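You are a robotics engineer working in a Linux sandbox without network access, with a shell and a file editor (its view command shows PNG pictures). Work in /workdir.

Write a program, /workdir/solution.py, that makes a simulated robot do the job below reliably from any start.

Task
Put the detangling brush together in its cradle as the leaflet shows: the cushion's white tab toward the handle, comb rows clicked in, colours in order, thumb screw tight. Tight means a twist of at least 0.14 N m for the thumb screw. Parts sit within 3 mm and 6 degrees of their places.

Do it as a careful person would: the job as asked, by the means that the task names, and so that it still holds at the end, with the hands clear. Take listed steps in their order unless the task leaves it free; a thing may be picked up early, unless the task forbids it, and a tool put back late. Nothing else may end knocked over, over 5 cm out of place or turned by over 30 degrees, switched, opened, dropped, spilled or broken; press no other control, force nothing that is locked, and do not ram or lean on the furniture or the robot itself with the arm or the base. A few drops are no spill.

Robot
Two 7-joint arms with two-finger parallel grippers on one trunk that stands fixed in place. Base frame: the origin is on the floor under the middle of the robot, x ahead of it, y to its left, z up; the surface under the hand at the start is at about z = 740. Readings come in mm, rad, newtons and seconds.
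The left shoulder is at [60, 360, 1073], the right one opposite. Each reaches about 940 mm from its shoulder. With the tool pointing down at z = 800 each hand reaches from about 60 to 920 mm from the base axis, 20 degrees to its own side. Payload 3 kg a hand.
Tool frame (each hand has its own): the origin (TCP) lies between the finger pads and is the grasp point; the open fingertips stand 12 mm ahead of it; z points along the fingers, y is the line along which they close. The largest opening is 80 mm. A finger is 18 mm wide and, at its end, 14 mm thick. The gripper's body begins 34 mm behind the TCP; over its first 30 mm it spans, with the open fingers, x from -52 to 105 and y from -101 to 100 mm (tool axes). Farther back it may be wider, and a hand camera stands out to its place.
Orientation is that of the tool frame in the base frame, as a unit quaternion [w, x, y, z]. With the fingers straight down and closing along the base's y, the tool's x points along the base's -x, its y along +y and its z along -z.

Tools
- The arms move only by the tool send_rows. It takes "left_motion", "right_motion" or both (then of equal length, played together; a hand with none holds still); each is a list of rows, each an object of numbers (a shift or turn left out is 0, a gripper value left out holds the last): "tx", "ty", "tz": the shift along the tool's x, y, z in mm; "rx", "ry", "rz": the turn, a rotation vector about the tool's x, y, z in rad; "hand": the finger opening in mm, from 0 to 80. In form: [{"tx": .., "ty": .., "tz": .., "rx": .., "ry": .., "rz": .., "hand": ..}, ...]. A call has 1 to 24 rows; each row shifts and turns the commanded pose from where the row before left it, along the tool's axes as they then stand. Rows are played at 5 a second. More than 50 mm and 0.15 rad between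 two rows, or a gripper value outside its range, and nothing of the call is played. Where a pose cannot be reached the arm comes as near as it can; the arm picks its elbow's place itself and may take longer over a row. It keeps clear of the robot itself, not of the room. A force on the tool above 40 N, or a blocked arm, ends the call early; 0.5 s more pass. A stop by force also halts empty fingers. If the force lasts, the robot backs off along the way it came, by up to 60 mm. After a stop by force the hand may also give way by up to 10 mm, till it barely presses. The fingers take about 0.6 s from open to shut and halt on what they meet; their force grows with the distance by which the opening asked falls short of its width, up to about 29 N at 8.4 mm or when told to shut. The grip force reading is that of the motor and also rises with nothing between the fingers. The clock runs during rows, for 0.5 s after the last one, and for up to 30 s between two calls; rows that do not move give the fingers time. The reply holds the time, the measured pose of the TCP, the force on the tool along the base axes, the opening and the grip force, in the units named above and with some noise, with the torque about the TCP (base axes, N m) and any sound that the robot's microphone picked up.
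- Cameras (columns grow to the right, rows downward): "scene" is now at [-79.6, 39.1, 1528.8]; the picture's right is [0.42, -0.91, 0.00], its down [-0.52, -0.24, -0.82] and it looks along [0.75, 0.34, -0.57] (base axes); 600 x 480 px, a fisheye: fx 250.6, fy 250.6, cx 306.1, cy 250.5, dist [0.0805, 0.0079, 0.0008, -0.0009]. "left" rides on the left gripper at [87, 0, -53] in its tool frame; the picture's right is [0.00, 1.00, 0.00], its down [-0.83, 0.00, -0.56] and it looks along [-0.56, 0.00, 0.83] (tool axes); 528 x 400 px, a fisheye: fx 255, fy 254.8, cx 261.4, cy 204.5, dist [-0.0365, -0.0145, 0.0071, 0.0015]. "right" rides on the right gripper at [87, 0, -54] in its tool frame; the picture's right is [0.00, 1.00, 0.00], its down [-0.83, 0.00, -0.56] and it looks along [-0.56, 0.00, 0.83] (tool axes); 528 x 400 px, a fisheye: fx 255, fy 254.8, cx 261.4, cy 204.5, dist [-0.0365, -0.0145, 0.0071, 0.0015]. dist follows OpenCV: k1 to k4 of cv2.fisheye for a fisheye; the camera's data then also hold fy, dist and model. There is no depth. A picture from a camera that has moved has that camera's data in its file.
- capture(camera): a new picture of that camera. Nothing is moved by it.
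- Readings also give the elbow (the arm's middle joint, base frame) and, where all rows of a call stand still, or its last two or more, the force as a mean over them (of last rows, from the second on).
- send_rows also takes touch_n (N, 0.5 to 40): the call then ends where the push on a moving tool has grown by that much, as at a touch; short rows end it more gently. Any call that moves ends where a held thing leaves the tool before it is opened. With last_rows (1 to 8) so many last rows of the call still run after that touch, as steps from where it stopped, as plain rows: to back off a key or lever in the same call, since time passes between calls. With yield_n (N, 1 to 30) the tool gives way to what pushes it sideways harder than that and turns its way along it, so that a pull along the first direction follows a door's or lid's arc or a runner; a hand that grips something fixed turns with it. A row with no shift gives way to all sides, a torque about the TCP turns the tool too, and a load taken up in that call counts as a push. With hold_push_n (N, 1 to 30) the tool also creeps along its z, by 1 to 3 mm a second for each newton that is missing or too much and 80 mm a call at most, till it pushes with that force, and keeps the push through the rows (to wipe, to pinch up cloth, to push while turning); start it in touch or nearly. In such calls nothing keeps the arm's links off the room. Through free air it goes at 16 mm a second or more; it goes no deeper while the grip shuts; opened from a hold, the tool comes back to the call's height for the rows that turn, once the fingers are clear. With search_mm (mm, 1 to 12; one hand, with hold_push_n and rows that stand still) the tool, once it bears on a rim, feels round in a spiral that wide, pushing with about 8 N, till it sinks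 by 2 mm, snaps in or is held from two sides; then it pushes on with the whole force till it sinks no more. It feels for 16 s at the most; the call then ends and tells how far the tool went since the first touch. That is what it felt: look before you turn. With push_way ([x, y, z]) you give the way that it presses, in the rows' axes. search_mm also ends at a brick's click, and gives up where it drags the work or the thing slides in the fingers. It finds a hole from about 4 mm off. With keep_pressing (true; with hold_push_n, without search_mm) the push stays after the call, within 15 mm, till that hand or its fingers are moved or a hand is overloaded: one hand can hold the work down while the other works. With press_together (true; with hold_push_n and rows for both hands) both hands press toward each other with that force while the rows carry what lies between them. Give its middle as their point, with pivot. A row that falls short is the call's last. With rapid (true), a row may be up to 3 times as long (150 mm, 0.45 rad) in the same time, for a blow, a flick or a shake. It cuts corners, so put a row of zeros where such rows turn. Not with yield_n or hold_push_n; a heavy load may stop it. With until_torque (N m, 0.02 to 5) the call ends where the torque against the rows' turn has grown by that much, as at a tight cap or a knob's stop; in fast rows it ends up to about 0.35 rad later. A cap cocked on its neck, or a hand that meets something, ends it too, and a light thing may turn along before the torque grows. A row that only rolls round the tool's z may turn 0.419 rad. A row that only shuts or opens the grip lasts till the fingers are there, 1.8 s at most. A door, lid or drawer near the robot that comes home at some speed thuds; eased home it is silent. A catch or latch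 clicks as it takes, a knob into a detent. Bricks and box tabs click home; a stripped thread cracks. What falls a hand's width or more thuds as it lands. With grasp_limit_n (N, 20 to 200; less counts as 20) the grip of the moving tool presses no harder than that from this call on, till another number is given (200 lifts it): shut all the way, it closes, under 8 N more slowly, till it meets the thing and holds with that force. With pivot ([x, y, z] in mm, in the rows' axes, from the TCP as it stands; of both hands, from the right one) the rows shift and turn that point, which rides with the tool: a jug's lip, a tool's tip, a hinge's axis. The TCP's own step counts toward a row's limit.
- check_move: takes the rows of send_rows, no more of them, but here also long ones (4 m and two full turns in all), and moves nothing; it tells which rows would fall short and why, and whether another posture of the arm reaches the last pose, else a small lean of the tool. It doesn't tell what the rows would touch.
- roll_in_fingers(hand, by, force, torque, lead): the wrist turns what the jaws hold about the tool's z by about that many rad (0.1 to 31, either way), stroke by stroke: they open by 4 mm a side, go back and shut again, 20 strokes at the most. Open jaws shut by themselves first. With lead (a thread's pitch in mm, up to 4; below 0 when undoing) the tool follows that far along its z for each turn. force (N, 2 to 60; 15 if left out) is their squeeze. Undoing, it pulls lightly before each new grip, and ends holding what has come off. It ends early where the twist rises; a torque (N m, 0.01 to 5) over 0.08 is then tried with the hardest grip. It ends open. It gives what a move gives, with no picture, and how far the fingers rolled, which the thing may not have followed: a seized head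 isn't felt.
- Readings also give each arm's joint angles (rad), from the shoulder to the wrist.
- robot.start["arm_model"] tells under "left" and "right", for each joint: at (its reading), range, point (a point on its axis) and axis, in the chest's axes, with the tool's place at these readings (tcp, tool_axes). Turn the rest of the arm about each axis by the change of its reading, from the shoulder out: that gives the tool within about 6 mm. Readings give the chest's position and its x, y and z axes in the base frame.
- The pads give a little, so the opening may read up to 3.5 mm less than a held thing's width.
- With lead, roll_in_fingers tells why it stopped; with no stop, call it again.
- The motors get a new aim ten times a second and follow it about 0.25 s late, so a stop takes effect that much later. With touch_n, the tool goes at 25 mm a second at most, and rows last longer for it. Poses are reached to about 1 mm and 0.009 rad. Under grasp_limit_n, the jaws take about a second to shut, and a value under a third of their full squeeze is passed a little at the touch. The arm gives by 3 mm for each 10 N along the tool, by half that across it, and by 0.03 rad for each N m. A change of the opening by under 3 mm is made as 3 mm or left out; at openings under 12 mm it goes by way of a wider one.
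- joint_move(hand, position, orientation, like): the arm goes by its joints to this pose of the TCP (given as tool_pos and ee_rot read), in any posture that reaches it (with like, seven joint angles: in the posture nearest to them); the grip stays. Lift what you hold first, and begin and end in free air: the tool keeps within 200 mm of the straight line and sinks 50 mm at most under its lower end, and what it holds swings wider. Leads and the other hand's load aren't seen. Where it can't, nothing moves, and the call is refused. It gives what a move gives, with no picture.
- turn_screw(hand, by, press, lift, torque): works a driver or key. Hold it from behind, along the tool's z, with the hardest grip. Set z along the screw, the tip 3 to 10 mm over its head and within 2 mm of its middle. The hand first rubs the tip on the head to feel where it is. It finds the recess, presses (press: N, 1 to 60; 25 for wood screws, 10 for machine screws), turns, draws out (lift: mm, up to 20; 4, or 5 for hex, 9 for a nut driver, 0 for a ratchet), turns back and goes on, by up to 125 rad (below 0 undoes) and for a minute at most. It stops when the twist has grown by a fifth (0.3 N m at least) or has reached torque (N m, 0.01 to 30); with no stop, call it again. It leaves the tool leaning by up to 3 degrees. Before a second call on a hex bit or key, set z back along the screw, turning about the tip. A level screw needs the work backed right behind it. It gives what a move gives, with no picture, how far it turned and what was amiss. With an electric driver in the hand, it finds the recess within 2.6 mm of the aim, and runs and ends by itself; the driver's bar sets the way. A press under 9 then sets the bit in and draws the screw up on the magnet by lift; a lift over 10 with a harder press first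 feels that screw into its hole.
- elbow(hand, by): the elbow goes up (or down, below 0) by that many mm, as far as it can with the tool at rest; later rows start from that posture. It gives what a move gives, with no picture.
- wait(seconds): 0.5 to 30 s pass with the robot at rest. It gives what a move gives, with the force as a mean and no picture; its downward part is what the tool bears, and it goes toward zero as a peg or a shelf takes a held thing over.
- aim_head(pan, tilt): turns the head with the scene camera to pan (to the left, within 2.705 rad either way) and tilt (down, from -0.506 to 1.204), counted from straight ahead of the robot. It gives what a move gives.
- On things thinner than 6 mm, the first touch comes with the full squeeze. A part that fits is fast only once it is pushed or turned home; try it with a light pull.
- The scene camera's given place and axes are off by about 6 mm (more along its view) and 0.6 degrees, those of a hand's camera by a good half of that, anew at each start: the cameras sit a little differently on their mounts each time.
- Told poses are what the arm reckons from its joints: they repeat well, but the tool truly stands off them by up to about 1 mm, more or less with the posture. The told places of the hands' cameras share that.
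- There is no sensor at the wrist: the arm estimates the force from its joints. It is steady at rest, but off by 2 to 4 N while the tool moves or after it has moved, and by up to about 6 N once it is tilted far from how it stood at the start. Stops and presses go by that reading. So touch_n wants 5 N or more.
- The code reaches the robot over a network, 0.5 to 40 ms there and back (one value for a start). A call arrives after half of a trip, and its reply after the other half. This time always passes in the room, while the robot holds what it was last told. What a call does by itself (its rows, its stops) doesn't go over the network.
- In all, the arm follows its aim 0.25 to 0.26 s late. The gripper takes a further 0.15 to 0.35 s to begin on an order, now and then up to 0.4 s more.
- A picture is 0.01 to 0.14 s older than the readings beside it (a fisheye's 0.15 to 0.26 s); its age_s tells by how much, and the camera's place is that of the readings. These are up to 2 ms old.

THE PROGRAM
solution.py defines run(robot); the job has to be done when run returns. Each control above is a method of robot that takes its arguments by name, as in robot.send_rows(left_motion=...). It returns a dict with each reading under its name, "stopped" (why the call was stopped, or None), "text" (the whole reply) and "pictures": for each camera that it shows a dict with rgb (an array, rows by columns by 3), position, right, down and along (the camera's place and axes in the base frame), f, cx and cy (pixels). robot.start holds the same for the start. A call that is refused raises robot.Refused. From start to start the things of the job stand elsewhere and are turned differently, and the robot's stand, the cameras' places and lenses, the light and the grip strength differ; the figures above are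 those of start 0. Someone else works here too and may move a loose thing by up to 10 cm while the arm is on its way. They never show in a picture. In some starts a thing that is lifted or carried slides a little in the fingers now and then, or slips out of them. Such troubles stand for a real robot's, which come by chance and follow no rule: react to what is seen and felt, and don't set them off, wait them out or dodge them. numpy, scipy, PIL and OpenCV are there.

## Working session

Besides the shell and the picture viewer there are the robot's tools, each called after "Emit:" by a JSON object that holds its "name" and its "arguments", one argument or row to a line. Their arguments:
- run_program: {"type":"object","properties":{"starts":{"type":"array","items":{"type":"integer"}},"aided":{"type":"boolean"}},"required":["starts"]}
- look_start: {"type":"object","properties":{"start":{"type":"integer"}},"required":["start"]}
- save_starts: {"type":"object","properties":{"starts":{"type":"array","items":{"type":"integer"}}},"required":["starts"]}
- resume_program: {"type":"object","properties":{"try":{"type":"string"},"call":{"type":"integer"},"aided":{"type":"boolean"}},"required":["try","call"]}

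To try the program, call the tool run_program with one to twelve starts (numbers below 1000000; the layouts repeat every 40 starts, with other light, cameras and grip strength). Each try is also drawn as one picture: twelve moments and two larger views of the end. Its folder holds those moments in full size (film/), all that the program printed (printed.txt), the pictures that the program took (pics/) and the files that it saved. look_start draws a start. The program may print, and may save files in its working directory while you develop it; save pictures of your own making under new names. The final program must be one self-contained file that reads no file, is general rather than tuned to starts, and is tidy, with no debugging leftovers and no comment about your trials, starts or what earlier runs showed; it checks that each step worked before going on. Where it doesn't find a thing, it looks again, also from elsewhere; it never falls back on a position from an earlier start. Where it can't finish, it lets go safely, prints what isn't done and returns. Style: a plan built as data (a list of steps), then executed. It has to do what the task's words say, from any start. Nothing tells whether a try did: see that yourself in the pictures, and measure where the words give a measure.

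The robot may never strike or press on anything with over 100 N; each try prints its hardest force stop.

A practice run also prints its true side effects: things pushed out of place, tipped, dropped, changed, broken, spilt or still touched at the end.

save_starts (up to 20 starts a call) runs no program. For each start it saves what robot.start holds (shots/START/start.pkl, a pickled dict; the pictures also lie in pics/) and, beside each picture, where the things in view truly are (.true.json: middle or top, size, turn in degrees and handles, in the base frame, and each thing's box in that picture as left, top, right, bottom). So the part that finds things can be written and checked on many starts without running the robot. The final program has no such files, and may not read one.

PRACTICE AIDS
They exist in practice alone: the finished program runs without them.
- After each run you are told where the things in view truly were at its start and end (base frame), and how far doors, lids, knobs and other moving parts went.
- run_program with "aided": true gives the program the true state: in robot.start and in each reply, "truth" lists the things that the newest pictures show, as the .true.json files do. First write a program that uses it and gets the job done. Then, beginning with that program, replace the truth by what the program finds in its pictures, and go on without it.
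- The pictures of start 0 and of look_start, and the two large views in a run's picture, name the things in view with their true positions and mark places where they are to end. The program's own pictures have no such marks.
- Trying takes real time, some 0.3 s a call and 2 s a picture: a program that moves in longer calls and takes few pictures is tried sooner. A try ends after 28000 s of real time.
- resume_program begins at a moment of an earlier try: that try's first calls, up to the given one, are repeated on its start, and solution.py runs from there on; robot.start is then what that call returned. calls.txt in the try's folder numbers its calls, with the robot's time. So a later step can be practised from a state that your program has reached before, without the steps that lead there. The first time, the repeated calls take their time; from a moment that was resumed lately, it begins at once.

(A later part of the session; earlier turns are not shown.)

```bash
cd /workdir && wc -l dev/src/* && cat dev/build.sh dev/trace.py dev/ed.py
```

```text
   85 dev/src/a_head.py
  201 dev/src/b_shapes.py
  104 dev/src/c_parts.py
  282 dev/src/d_vision.py
  120 dev/src/e_arm.py
  243 dev/src/f_bench.py
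  165 dev/src/g_plan.py
  327 dev/src/h_job.py
 1527 total
#!/bin/bash
# usage: build.sh [extra files appended]
cd /workdir; cat dev/src/*.py "$@" > solution.py


# ======== dev trace ========
import pickle, traceback, time as _time
_LOG = []
class _Recorder:
    def __init__(s, robot):
        s.robot, s.start, s.Refused, s.n, s.truth, s.t = robot, robot.start, robot.Refused, 0, {}, 0
        s.note(robot.start); _LOG.append(('start', {}, s.slim(robot.start)))
    def note(s, r):
        for o in r.get('truth') or []: s.truth[o['name']] = o
        s.t = r.get('time_s', s.t)
    def slim(s, r):
        r = dict(r); r['text'] = '\n'.join(l for l in r.get('text', '').split('\n') if not l.startswith('truth'))
        r['pictures'] = {k: {a: b for a, b in v.items() if a != 'rgb'} for k, v in (r.get('pictures') or {}).items()}
        return r
    def __getattr__(s, name):
        def call(**a):
            s.n += 1
            r = getattr(s.robot, name)(**a); s.note(r); _LOG.append((name, a, s.slim(r)))
            extra = [l.replace('the force on the tool changed by as much as was asked','TOUCH').split('; the commanded pose')[0][:200] for l in r.get('text', '').split('\n') if l and not l.startswith(('left_', 'right_', 'time_s', 'chest', 'head pan', 'left joints', 'right joints', 'truth'))]
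            if name != 'capture' and (r.get('stopped') or 'heard' in r['text'] or 'hold_push_n' in a or (name == 'roll_in_fingers' and 'rose' in r['text'])):
                h = a.get('hand') or ('left' if 'left_motion' in a else 'right')
                print(f'      #{s.n} {name}', {k: v for k, v in a.items() if 'motion' not in k and k != 'push_way'}, r[h + '_tool_pos'], 'F', r[h + '_contact_force'], 'op', r[h + '_opening'], extra)
            return r
        return call
_R = None
def _tname(n): return {'cushion': 'brush cushion', 'frame': 'brush frame'}.get(n, n.replace(' row', ' comb row'))
def _err(p):
    t = _R.truth.get(_tname(p.name))
    if p.pose is None: return f'{p.name} LOST' + (f" true {t['centre']}" if t else '')
    return f"{p.name} {p.middle.round(1)} r{p.rest.number}/{p.rest.degrees:.0f} " + (f"ov {p.overlap(p.views[0]) or 0:.2f} sup {p.support(p.views[0]):.2f} nv{len(p.views)}" if p.views else '') + (f" err {(p.middle - t['centre']).round(1)} ttilt {t['tilt']}" if t else '')
def _wrap(cls, name, before=None, after=None):
    f = getattr(cls, name)
    def g(self, *a, **k):
        if before: print(f'#{_R.n} t{_R.t:.0f} {name}', before(self, *a, **k))
        r = f(self, *a, **k)
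        if after: print(f'   #{_R.n} {name} ->', after(self, r, *a, **k))
        return r
    setattr(cls, name, g)
    for i, st in enumerate(PLAN):
        if st[1] is f: PLAN[i] = (st[0], g, *st[2:])
_wrap(Job, 'survey', after=lambda j, r: f'table {j.bench.table:.2f} back {j.bench.back.pose[:3,3].round(1)} mounts {[a.mount[:3].round(1) for a in j.arms]}\n     ' + '\n     '.join(_err(p) for p in j.bench.loose()))
_wrap(Job, 'inspect', after=lambda j, r, p: _err(p))
_wrap(Job, 'seek', before=lambda j, p: p.name, after=lambda j, r, p: _err(p))
_wrap(Job, 'pick', before=lambda j, m: f"{m.purpose} {m.arm.name} w{m.width} m{m.margin} lean {np.degrees(np.linalg.norm(yaw_and_lean((m.part.pose@m.grasp)[:3,:3])[1])):.0f} {_err(m.part)}", after=lambda j, r, m: f'op {j.arm.opening}' if r else 'REPLAN ' + _err(m.part))
_sight = Job.sight_seat
def _sight2(j):
    g = j.held.grasp; b = j.bench.back.pose; r = _sight(j); d = pose_step(j.held.grasp @ inverse(g))
    seat = j.bench.parts[j.held.part.kind.seat]
    print(f'   #{_R.n} sight: inhand {d[:3].round(2)} {np.degrees(d[3:]).round(1)} back {(j.bench.back.pose[:3,3]-b[:3,3])[:2].round(2)} seat {apply(inverse(j.bench.back.pose), seat.pose[:3,3])[:2].round(2)} home {r[:2,3].round(1)} z {r[2,3]:.1f}')
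    return r
Job.sight_seat = _sight2
_wrap(Bench, 'check_fitted', after=lambda b, r, p, v: _err(p))
_wrap(Job, 'tighten', before=lambda j, n: '', after=lambda j, r, n: 'tight')
_wrap(Job, 'recover', before=lambda j: f'op {j.arm.opening} held {j.held is not None}')
_STATE = {}
_look = Arm.look
def _look2(a):
    v = _look(a); j = _JOB[0]; b = j.bench
    _STATE[_R.n] = dict(mount=a.mount.copy(), poses={k: p.pose for k, p in b.parts.items()}, fitted=[k for k, p in b.parts.items() if p.fitted],
        views={k: [getattr(w, 'n', 0) for w in p.views] for k, p in b.parts.items()}, held=j.held and (j.held.part.name, j.held.grasp, j.held.purpose), caller=traceback.extract_stack()[-3].name,
        table=b.table, leaflet=b.leaflet, clutter=b.clutter, large=b.large, wood=b.wood, truth=dict(_R.truth))
    v.n = _R.n
    return v
Arm.look = _look2
_JOB = [None]
_init = Job.__init__
def _init2(j, r): _init(j, r); _JOB[0] = j
Job.__init__ = _init2
_LINES = []
_print = print
def print(*a, **k): _LINES.append(' '.join(map(str, a)))
_run = run
def run(robot):
    global _R
    np.set_printoptions(suppress=True, linewidth=200)
    _R = _Recorder(robot); t0 = _time.process_time()
    try: _run(_R)
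    except Exception: print('CRASH', traceback.format_exc())
    trouble = [l for l in _LINES if not l.startswith(('#', ' '))]
    print(f'END calls {_R.n} t {_R.t:.0f} cpu {_time.process_time()-t0:.0f}')
    _print('TIGHT' if any('-> tight' in l for l in _LINES) else 'FAILED', len(trouble), 'troubles')
    if getattr(robot, 'replay', 0) != 1:
        pickle.dump(_LOG, open('log.pkl', 'wb')); pickle.dump(_STATE, open('state.pkl', 'wb')); open('trace.txt', 'w').write('\n'.join(_LINES) + '\n')
P='/workdir/dev/src/'
import glob
def path(k): return glob.glob(P+k+'_*.py')[0] if len(k)==1 else k
def sub(k, old, new):
    p=path(k); s=open(p).read(); assert s.count(old)==1,(p,old,s.count(old)); open(p,'w').write(s.replace(old,new))
def cut(k, a, b, new):
    p=path(k); s=open(p).read(); assert s.count(a)==1,(p,a,s.count(a)); i=s.index(a); j=s.index(b,i) if b else len(s); open(p,'w').write(s[:i]+new+s[j:])
```

```bash
cd /workdir && cat dev/src/a_head* dev/src/b_shapes* dev/src/c_parts*
```

```text
"""Assemble the detangling brush in its cradle with two arms and their hand cameras.

Lengths are in mm and angles in rad unless a name says degrees. A pose is a 4x4 matrix.
"""
from collections import namedtuple
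from functools import cached_property, lru_cache
from itertools import product

import cv2
import numpy as np
from scipy import ndimage
from scipy.spatial.transform import Rotation

# ---------------------------------------------------------------- poses

LEVEL = np.eye(3)
AHEAD, LEFT, UP = LEVEL


def turn(axis, degrees):
    """Rotation matrix about a named axis."""
    return Rotation.from_euler(axis, degrees, degrees=True).as_matrix()


def pose(position=(0, 0, 0), rotation=None):
    matrix = np.eye(4)
    matrix[:3, 3] = position
    if rotation is not None:
        matrix[:3, :3] = rotation
    return matrix


def inverse(matrix):
    return pose(-matrix[:3, :3].T @ matrix[:3, 3], matrix[:3, :3].T)


def apply(matrix, points):
    return np.asarray(points, float) @ matrix[:3, :3].T + matrix[:3, 3]


def small_pose(step):
    """Pose from three shifts and a rotation vector."""
    return pose(step[:3], Rotation.from_rotvec(step[3:6]).as_matrix())


def pose_step(matrix):
    return np.concatenate([matrix[:3, 3], Rotation.from_matrix(matrix[:3, :3]).as_rotvec()])


def shifted(matrix, shift):
    return pose(matrix[:3, 3] + shift, matrix[:3, :3])


def nudged(matrix, step, axes):
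    """The pose shifted, and turned about its own origin, along these axes."""
    return pose(matrix[:3, 3] + axes @ step[:3], Rotation.from_rotvec(axes @ step[3:6]).as_matrix() @ matrix[:3, :3])


def gap(a, b):
    """Distance and angle in degrees between two poses."""
    angle = Rotation.from_matrix(a[:3, :3].T @ b[:3, :3]).magnitude()
    return float(np.linalg.norm(a[:3, 3] - b[:3, 3])), float(np.degrees(angle))


def near(a, b, distance, degrees):
    return bool((np.array(gap(a, b)) < (distance, degrees)).all())


def lattice(xs, ys, z):
    """A level grid of points."""
    return np.stack(np.meshgrid(xs, ys, [z], indexing='ij'), -1)[:, :, 0].astype(float)


def unit(vectors):
    return vectors / np.maximum(np.linalg.norm(vectors, axis=-1, keepdims=True), 1e-9)


def heading(vector):
    """Direction of a vector in the table's plane, in degrees."""
    return float(np.degrees(np.arctan2(vector[1], vector[0])))


def wrap(degrees):
    return (degrees + 180.0) % 360.0 - 180.0


# ---------------------------------------------------------------- shapes

class Block:
    """A prism along z whose section is a rounded rectangle; `cut` makes it a hollow."""

    def __init__(self, centre, size, heights, radius=0.0, tone=None, cut=False, taper=1.0):
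        self.centre = np.array(centre, float)
        self.half = np.array(size, float) / 2
        self.low, self.high = heights
        self.radius, self.tone, self.cut, self.taper = radius, tone, cut, taper

    def scale(self, z):
        return 1 + (self.taper - 1) * np.clip((z - self.low) / (self.high - self.low), 0, 1)

    def distance(self, points):
        """Signed distance of points from the block, below zero inside."""
        scale = self.scale(points[..., 2]) if self.taper != 1 else 1.0
        radius = self.radius * scale
        x = np.abs(points[..., 0] - self.centre[0]) - self.half[0] * scale + radius
        y = np.abs(points[..., 1] - self.centre[1]) - self.half[1] * scale + radius
        side = np.hypot(np.maximum(x, 0), np.maximum(y, 0)) + np.minimum(np.maximum(x, y), 0) - radius
        ends = np.maximum(self.low - points[..., 2], points[..., 2] - self.high)
        return np.hypot(np.maximum(side, 0), np.maximum(ends, 0)) + np.minimum(np.maximum(side, ends), 0)

    def outline(self, spacing):
        """Points round the section, from its middle, and their outward normals."""
        core = self.half - self.radius
        points, normals = [], []
        for quarter, (sx, sy) in enumerate([(1, 1), (-1, 1), (-1, -1), (1, -1)]):
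            corner = core * (sx, sy)
            count = max(3, round(self.radius * 1.57 / spacing)) if self.radius else 0
            for angle in (quarter + (np.arange(count) + 0.5) / max(count, 1)) * np.pi / 2:
                normals.append((np.cos(angle), np.sin(angle)))
                points.append(corner + self.radius * np.array(normals[-1]))
            following = core * (-sy, sx)
            count = round(np.linalg.norm(following - corner) / spacing)
            angle = (quarter + 1) * np.pi / 2
            for share in (np.arange(count) + 0.5) / max(count, 1):
                normals.append((np.cos(angle), np.sin(angle)))
                points.append(corner + share * (following - corner) + self.radius * np.array(normals[-1]))
        return np.array(points), np.array(normals)

    def place(self, section, z):
        """3D points from section points and heights."""
        z = np.broadcast_to(z, len(section)).astype(float)
        return np.column_stack([self.centre + section * self.scale(z)[:, None], z])

    def levels(self, spacing):
        count = max(2, round((self.high - self.low) / spacing))
        return self.low + (np.arange(count) + 0.5) / count * (self.high - self.low)

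    def creases(self, spacing):
        """Points on the block's sharp edges with the normals of the two faces that meet there."""
        section, normals = self.outline(spacing)
        normals = np.column_stack([normals, np.zeros(len(normals))])
        found = [(self.place(section, z), normals, np.tile(UP * way, (len(section), 1)))
                 for z, way in ((self.low, -1), (self.high, 1))]
        if not self.radius:
            z = self.levels(spacing)
            for sx in (-1, 1):
                for sy in (-1, 1):
                    found.append((self.place(np.tile(self.half * (sx, sy), (len(z), 1)), z),
                                  np.tile([sx, 0.0, 0.0], (len(z), 1)), np.tile([0.0, sy, 0.0], (len(z), 1))))
        return [np.concatenate(column) for column in zip(*found)]

    def flanks(self, eye, spacing):
        """Points where the line of sight from `eye` grazes the rounded sides, with their normals."""
        sight = eye[:2] - self.centre
        reach = np.linalg.norm(sight)
        if reach < 2 * self.half.max():
            return np.zeros((0, 3)), np.zeros((0, 3))
        z = self.levels(spacing)
        points, normals = [], []
        for way in (-1, 1):
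            across = way * np.array([-sight[1], sight[0]]) / reach
            corner = np.sign(across) * (self.half - self.radius)
            toward = sight - corner
            angle = np.arctan2(toward[1], toward[0]) + way * np.arccos(self.radius / np.linalg.norm(toward))
            normal = np.array([np.cos(angle), np.sin(angle)])
            points.append(self.place(np.tile(corner + self.radius * normal, (len(z), 1)), z))
            normals.append(np.tile([*normal, 0.0], (len(z), 1)))
        return np.concatenate(points), np.concatenate(normals)


class Shape:
    """Blocks added and cut in order, with the sharp edges that a camera can see on them."""

    def __init__(self, blocks, spacing=2.0):
        self.blocks, self.spacing, self.tone = blocks, spacing, blocks[0].tone
        self.solids = [block for block in blocks if not block.cut]
        self.corners = [np.vstack([block.place(section, z) for z in (block.low, block.high)])
                        for block in self.solids for section in [self.hull(block)]]
        self.box = np.array([np.vstack(self.corners).min(0), np.vstack(self.corners).max(0)])
        columns = []
        for index, block in enumerate(blocks):
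            points, first, second = block.creases(spacing)
            quadrants = np.stack([self.distance(points + 0.2 * (a * first + b * second)) < 0
                                  for a, b in ((-1, -1), (1, -1), (-1, 1), (1, 1))], 1)
            convex = quadrants.sum(1) == 1
            signs = np.array([(1, 1), (-1, 1), (1, -1), (-1, -1)])[quadrants.argmax(1)]
            columns.append((points[convex], (first * signs[:, :1])[convex],
                            (second * signs[:, 1:])[convex], np.full(convex.sum(), index)))
        self.points, self.first, self.second, self.owner = [np.concatenate(c) for c in zip(*columns)]

    @staticmethod
    def hull(block):
        if block.radius:
            angles = np.radians(np.arange(11.25, 360, 22.5))
            ring = np.column_stack([np.cos(angles), np.sin(angles)])
            return np.sign(ring) * (block.half - block.radius) + block.radius * ring
        return block.half * [(1, 1), (-1, 1), (-1, -1), (1, -1)]

    def distance(self, points):
        result = np.full(points.shape[:-1], 1e3)
        for block in self.blocks:
            own = block.distance(points)
            result = np.maximum(result, -own) if block.cut else np.minimum(result, own)
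        return result

    @cached_property
    def skin(self):
        """Points all over the surface, about half the spacing apart, and the tone of each."""
        grain = self.spacing / 2
        axes = [np.linspace(low + 0.05, high - 0.05, int((high - low) / grain) + 2) for low, high in self.box.T]
        points = np.stack(np.meshgrid(*axes), -1).reshape(-1, 3)
        points = points[np.abs(self.distance(points) + grain / 2) < grain / 2]
        slope = np.column_stack([self.distance(points + step) - self.distance(points - step) for step in 0.02 * np.eye(3)])
        points = points - unit(slope) * (self.distance(points)[:, None] + 0.05)
        nearest = np.argmin([block.distance(points) for block in self.solids], axis=0)
        return points, np.array([block.tone for block in self.solids])[nearest]

    @cached_property
    def body(self):
        """The points of the surface that have the main tone."""
        points, tones = self.skin
        return points[tones == self.tone]

    def blocks_rays(self, starts, ways, near=0.6, far=140.0):
        """Which rays run into the shape between `near` and `far`."""
        with np.errstate(divide='ignore', invalid='ignore'):
            cuts = (self.box[:, None, :] - starts) / ways
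        travel = np.maximum(np.nanmax(cuts.min(0), 1), near)
        leave = np.minimum(np.nanmin(cuts.max(0), 1), far)
        hit = np.zeros(len(starts), bool)
        active = np.flatnonzero(travel < leave)
        while len(active):
            free = self.distance(starts[active] + travel[active, None] * ways[active])
            hit[active[free < -0.02]] = True
            travel[active] += np.maximum(free, 0.7)
            active = active[~hit[active] & (travel[active] < leave[active])]
        return hit

    def visible_edges(self, eye):
        """Edge points seen from `eye`: points, tangents, outward ways, block numbers, and which are outline."""
        sight = unit(eye - self.points)
        facing = np.stack([(normals * sight).sum(1) for normals in (self.first, self.second)], 1)
        keep = facing.max(1) > 0.05
        columns = [(self.points[keep], np.cross(self.first, self.second)[keep],
                    (self.first + self.second)[keep], self.owner[keep], facing.min(1)[keep] < 0)]
        for index, block in enumerate(self.blocks):
            if block.radius and not block.cut:
                points, normals = block.flanks(eye, self.spacing)
                columns.append((points, np.tile(UP, (len(points), 1)), normals,
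                                np.full(len(points), index), np.ones(len(points), bool)))
        points, tangents, outward, owner, rim = [np.concatenate(c) for c in zip(*columns)]
        sight = unit(eye - points)
        across = unit(np.cross(sight, tangents))
        across *= np.where((across * outward).sum(1) < 0, -1, 1)[:, None]
        seen = ~self.blocks_rays(points + 0.15 * unit(outward), sight)
        seen &= np.abs((sight * tangents).sum(1)) < 0.95
        points, tangents, across, owner, rim, sight = (
            column[seen] for column in (points, tangents, across, owner, rim, sight))
        rim[rim] = ~self.blocks_rays(points[rim] + 0.8 * across[rim], -sight[rim], near=-20.0)
        return points, tangents, across, owner, rim



def resting(shape, rotation, place):
    """The pose of a shape that is turned so and lies with its middle over a place on a surface."""
    lowest = (np.vstack(shape.corners) @ rotation[2]).min()
    return pose([*(place[:2] - (rotation @ shape.box.mean(0))[:2]), place[2] - lowest], rotation)


def shell(low, high, spacing):
    """Points on the faces of a box."""
    axes = [np.linspace(a, b, int(np.ceil((b - a) / spacing)) + 1) for a, b in zip(low, high)]
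    points = np.stack(np.meshgrid(*axes), -1).reshape(-1, 3)
    return points[((points == low) | (points == high)).any(1)]


# The gripper as boxes in the tool frame: one shut finger, and the body with its camera and the wrist.
FINGER = [((-9, 0, -8), (9, 14, 12)), ((-10, 0, -18), (10, 20, -8)), ((-10.5, 2, -40), (10.5, 28, -18))]
GRIPPER = [((-32, -102, -100), (32, 102, -34)), ((-52, -50, -110), (0, 50, -45)), ((0, -50, -110), (75, 50, -35)),
           ((75, -50, -110), (93, 50, -47)), ((93, -50, -110), (105, 50, -57)), ((-60, -60, -230), (60, 60, -110))]
FINGER_POINTS = np.vstack([shell(low, high, 2) for low, high in FINGER])
GRIPPER_POINTS = np.vstack([shell(low, high, 8) for low, high in GRIPPER])


def finger_points(opening):
    return np.vstack([(FINGER_POINTS + LEFT * opening / 2) * (1, side, 1) for side in (-1, 1)])

# ---------------------------------------------------------------- the kit
# The brush's frame has its origin on the table under the middle of the pocket, and x toward the handle.

TABLE_HEIGHT = 740.0        # roughly; it is measured at the start
ROW_COLOURS = ['red', 'orange', 'yellow', 'green', 'blue']      # from the tip toward the handle
RIM_HEIGHT, POCKET_FLOOR, CUSHION_HEIGHT, FRAME_HEIGHT = 22.0, 17.0, 12.0, 8.0
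SLOT_PITCH, SCREW_HOLE, HOLDER_HEIGHT = 16.0, 64.0, 17.5
THREAD_LENGTH, THREAD_PITCH = 6.0, 1.0

BACK = Shape([
    Block((0, 0), (103.4, 55.4), (9, RIM_HEIGHT), 10, 'purple'),
    Block((68, 0), (36, 23.6), (9, RIM_HEIGHT), 0, 'purple'),
    Block((117.3, 0), (94.6, 23.2), (9, RIM_HEIGHT), 10, 'purple'),
    Block((0, 0), (88, 46), (POCKET_FLOOR, RIM_HEIGHT), 0, 'purple', cut=True),
    Block((44, 0), (10, 17.2), (POCKET_FLOOR + 2, RIM_HEIGHT), 0, 'purple', cut=True),
    Block((SCREW_HOLE, 0), (5.1, 5.1), (10, RIM_HEIGHT), 2.55, 'purple', cut=True),
], 2.5)
CRADLE = Shape([Block((27, 0), (196, 87.6), (0, 7.8), 0, 'brown'), Block((-56, 0), (7, 31), (1, 17), 0, 'brown')]
               + [Block((x, side * y), size, (1, top), 0, 'brown') for side in (-1, 1)
                  for x, y, size, top in ((-28, 33, (17, 8), 17), (28, 33, (17, 8), 17), (56, 22, (7, 11), 17),
                                          (105, 17, (19, 8), 17), (80, 34, (7, 7), 10))], 3.0)
RACK = Shape([Block((0, 0), (183.6, 51.8), (0, 3.8), 0, 'brown')]
             + [Block((36 * slot + side * 6.2, 0), (4, 29.6), (1, 11), 0, 'brown')
                for slot in range(-2, 3) for side in (-1, 1)], 3.0)
HOLDER = Shape([Block((0, 0), (26, 26), (0, HOLDER_HEIGHT), 13, 'brown'),
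                Block((0, 0), (6, 6), (1, HOLDER_HEIGHT), 3, 'brown', cut=True)], 1.5)
CUSHION = Shape([Block((0, 0), (86.8, 44.8), (0, 4.8), 0, 'black'),
                 Block((0, 0), (82, 41), (1, CUSHION_HEIGHT), 0, 'black'),
                 Block((45, 0), (6, 14.4), (2.5, 4.7), 0, 'white'),
                 Block((39, 0), (4.2, 14.4), (10, CUSHION_HEIGHT + 0.3), 0, 'white')]
                + [Block((SLOT_PITCH * slot, 0), (7.8, 32.8), (3, CUSHION_HEIGHT), 0, 'black', cut=True)
                   for slot in range(-2, 3)])
FRAME = Shape([Block((0, 0), (104, 56), (0, FRAME_HEIGHT), 10.5, 'white'),
               Block((62, 0), (30, 22), (0, FRAME_HEIGHT), 0, 'white'),
               Block((0, 0), (83.4, 42), (0, FRAME_HEIGHT), 0, 'white', cut=True),
               Block((SCREW_HOLE, 0), (6.4, 6.4), (0, FRAME_HEIGHT), 3.2, 'white', cut=True)])
# A comb row stands on its foot at z = 0; the screw's origin is under its knob, the shank points down.
ROWS = {colour: Shape([Block((0, 0), (6.4, 31.6), (0, 10), 0, colour),
                       Block((0, 0), (8.2, 36.5), (9, 16.5), 0, colour)]
                      + [Block((0, 6.6 * (tooth - 2.5)), (3.9, 3.9), (15.5, 32.5), 1.95, colour, taper=0.65)
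                         for tooth in range(6)], 1.6) for colour in ROW_COLOURS}
SCREW = Shape([Block((0, 0), (21.2, 21.2), (0, 12), 10.6, 'pink'),
               Block((0, 0), (4.6, 4.6), (-15.5, 1), 2.3, 'steel')], 1.3)


# A hold: the point between the pads and the line along which they close (part's frame), the part's
# width there, how far the fingertips reach below the point, and a cost for being a worse hold.
Hold = namedtuple('Hold', 'point axis width depth cost')
ROW_HOLDS = ([Hold((0, 0, 12.75 + aside), LEFT, 36.5, depth, 0.8 * abs(aside) + cost)
              for aside in (0, 4, -4, 7.5, -7.5) for depth, cost in ((2.8, 0), (0.9, 7), (-0.6, 14))]
             + [Hold((0, aside, 16.25), UP, 32.5, 2.8, 8 + 0.5 * abs(aside)) for aside in (0, 6, -6, 11, -11)])
CUSHION_HOLDS = [Hold((aside, 0, 8.5), LEFT, 41, 1.5, 0.3 * abs(aside)) for aside in (0, 15, -15, 28, -28)]
FRAME_HOLDS = ([Hold((aside, 0, 4), LEFT, 56, 2, 0.2 * abs(aside - 5)) for aside in (5, 28, -15, -30)]
               + [Hold((66, 0, 4), LEFT, 22, 2, 12), Hold((-46.85, 0, 4), AHEAD, 10.3, 2, 16)]
               + [Hold((aside, side * 24.5, 4), LEFT, 7, 2, 16) for aside in (0, 20, -20) for side in (-1, 1)])
SCREW_HOLDS = ([Hold((0, 0, 6 + aside), turn('z', yaw) @ LEFT, 21.2, depth, abs(aside) + cost)
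                for yaw in (0, 45, 90, 135) for aside in (0, 5, -5) for depth, cost in ((7, 0), (4, 3), (2.5, 9))]
               + [Hold((0, 0, -1.75), UP, 27.5, 5, 15)])

# A kind of part: its shape, the ways it can lie (the usual one first), the degrees about its z after which it
# looks the same, and its holds. Then, how it is fitted: from which way of lying, by which hold and at which
# pitch of the fingers; the thing it goes into, its pose there, how deep it enters, the push, and if it clicks.
Kind = namedtuple('Kind', 'shape rests symmetry holds ready hold pitch seat home entry push clicks',
                  defaults=((LEVEL,), 360, (), 0, None, 0, None, None, 0.0, 0.0, False))
ON_SIDE = turn('y', 90)
KIT = {
    'brush back': Kind(BACK), 'rack': Kind(RACK), 'holder': Kind(HOLDER),
    'cushion': Kind(CUSHION, holds=CUSHION_HOLDS, hold=CUSHION_HOLDS[0],
                    seat='brush back', home=pose([0, 0, POCKET_FLOOR]), entry=5.0, push=10.0),
    **{colour + ' row': Kind(ROWS[colour], (ON_SIDE, LEVEL, turn('x', 90)), 180, ROW_HOLDS,
                             ready=1, hold=Hold((0, 0, 12.75), LEFT, 36.5, 1.5, 0), seat='cushion',
                             home=pose([SLOT_PITCH * (slot - 2), 0, 3]), entry=9.0, push=24.0, clicks=True)
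       for slot, colour in enumerate(ROW_COLOURS)},
    'frame': Kind(FRAME, holds=FRAME_HOLDS, hold=FRAME_HOLDS[0],
                  seat='cushion', home=pose([0, 0, RIM_HEIGHT - POCKET_FLOOR]), entry=7.0, push=10.0),
    'thumb screw': Kind(SCREW, (ON_SIDE, turn('y', 180), turn('y', 40)), 3, SCREW_HOLDS,
                        hold=Hold((0, 0, 7), LEFT, 21.2, 5.5, 0), pitch=55, seat='frame',
                        home=pose([SCREW_HOLE, 0, FRAME_HEIGHT + THREAD_LENGTH]), entry=9.5, push=6.0),
}


@lru_cache
def twins(symmetry):
    """The turns about its z that leave a part looking the same."""
    return np.array([turn('z', yaw) for yaw in range(0, 360, symmetry)])


Rest = namedtuple('Rest', 'number degrees pose')


def nearest_rest(kind, where):
    """The way of lying that a pose is nearest to, how far it is off, and its twin that the rest describes."""
    turns = twins(kind.symmetry)
    agreement = np.array([rest[2] @ turns @ where[2, :3] for rest in kind.rests])
    number, twin = np.unravel_index(agreement.argmax(), agreement.shape)
    return Rest(int(number), np.degrees(np.arccos(min(agreement.max(), 1.0))), where @ pose(rotation=turns[twin].T))


def laid_flat(kind, where, surface):
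    """The pose that a part would settle into on a level surface."""
    rest = nearest_rest(kind, where)
    lean = Rotation.align_vectors([UP], [rest.pose[:3, :3] @ kind.rests[rest.number][2]])[0].as_matrix()
    return resting(kind.shape, lean @ rest.pose[:3, :3], [*apply(where, kind.shape.box.mean(0))[:2], surface])
```

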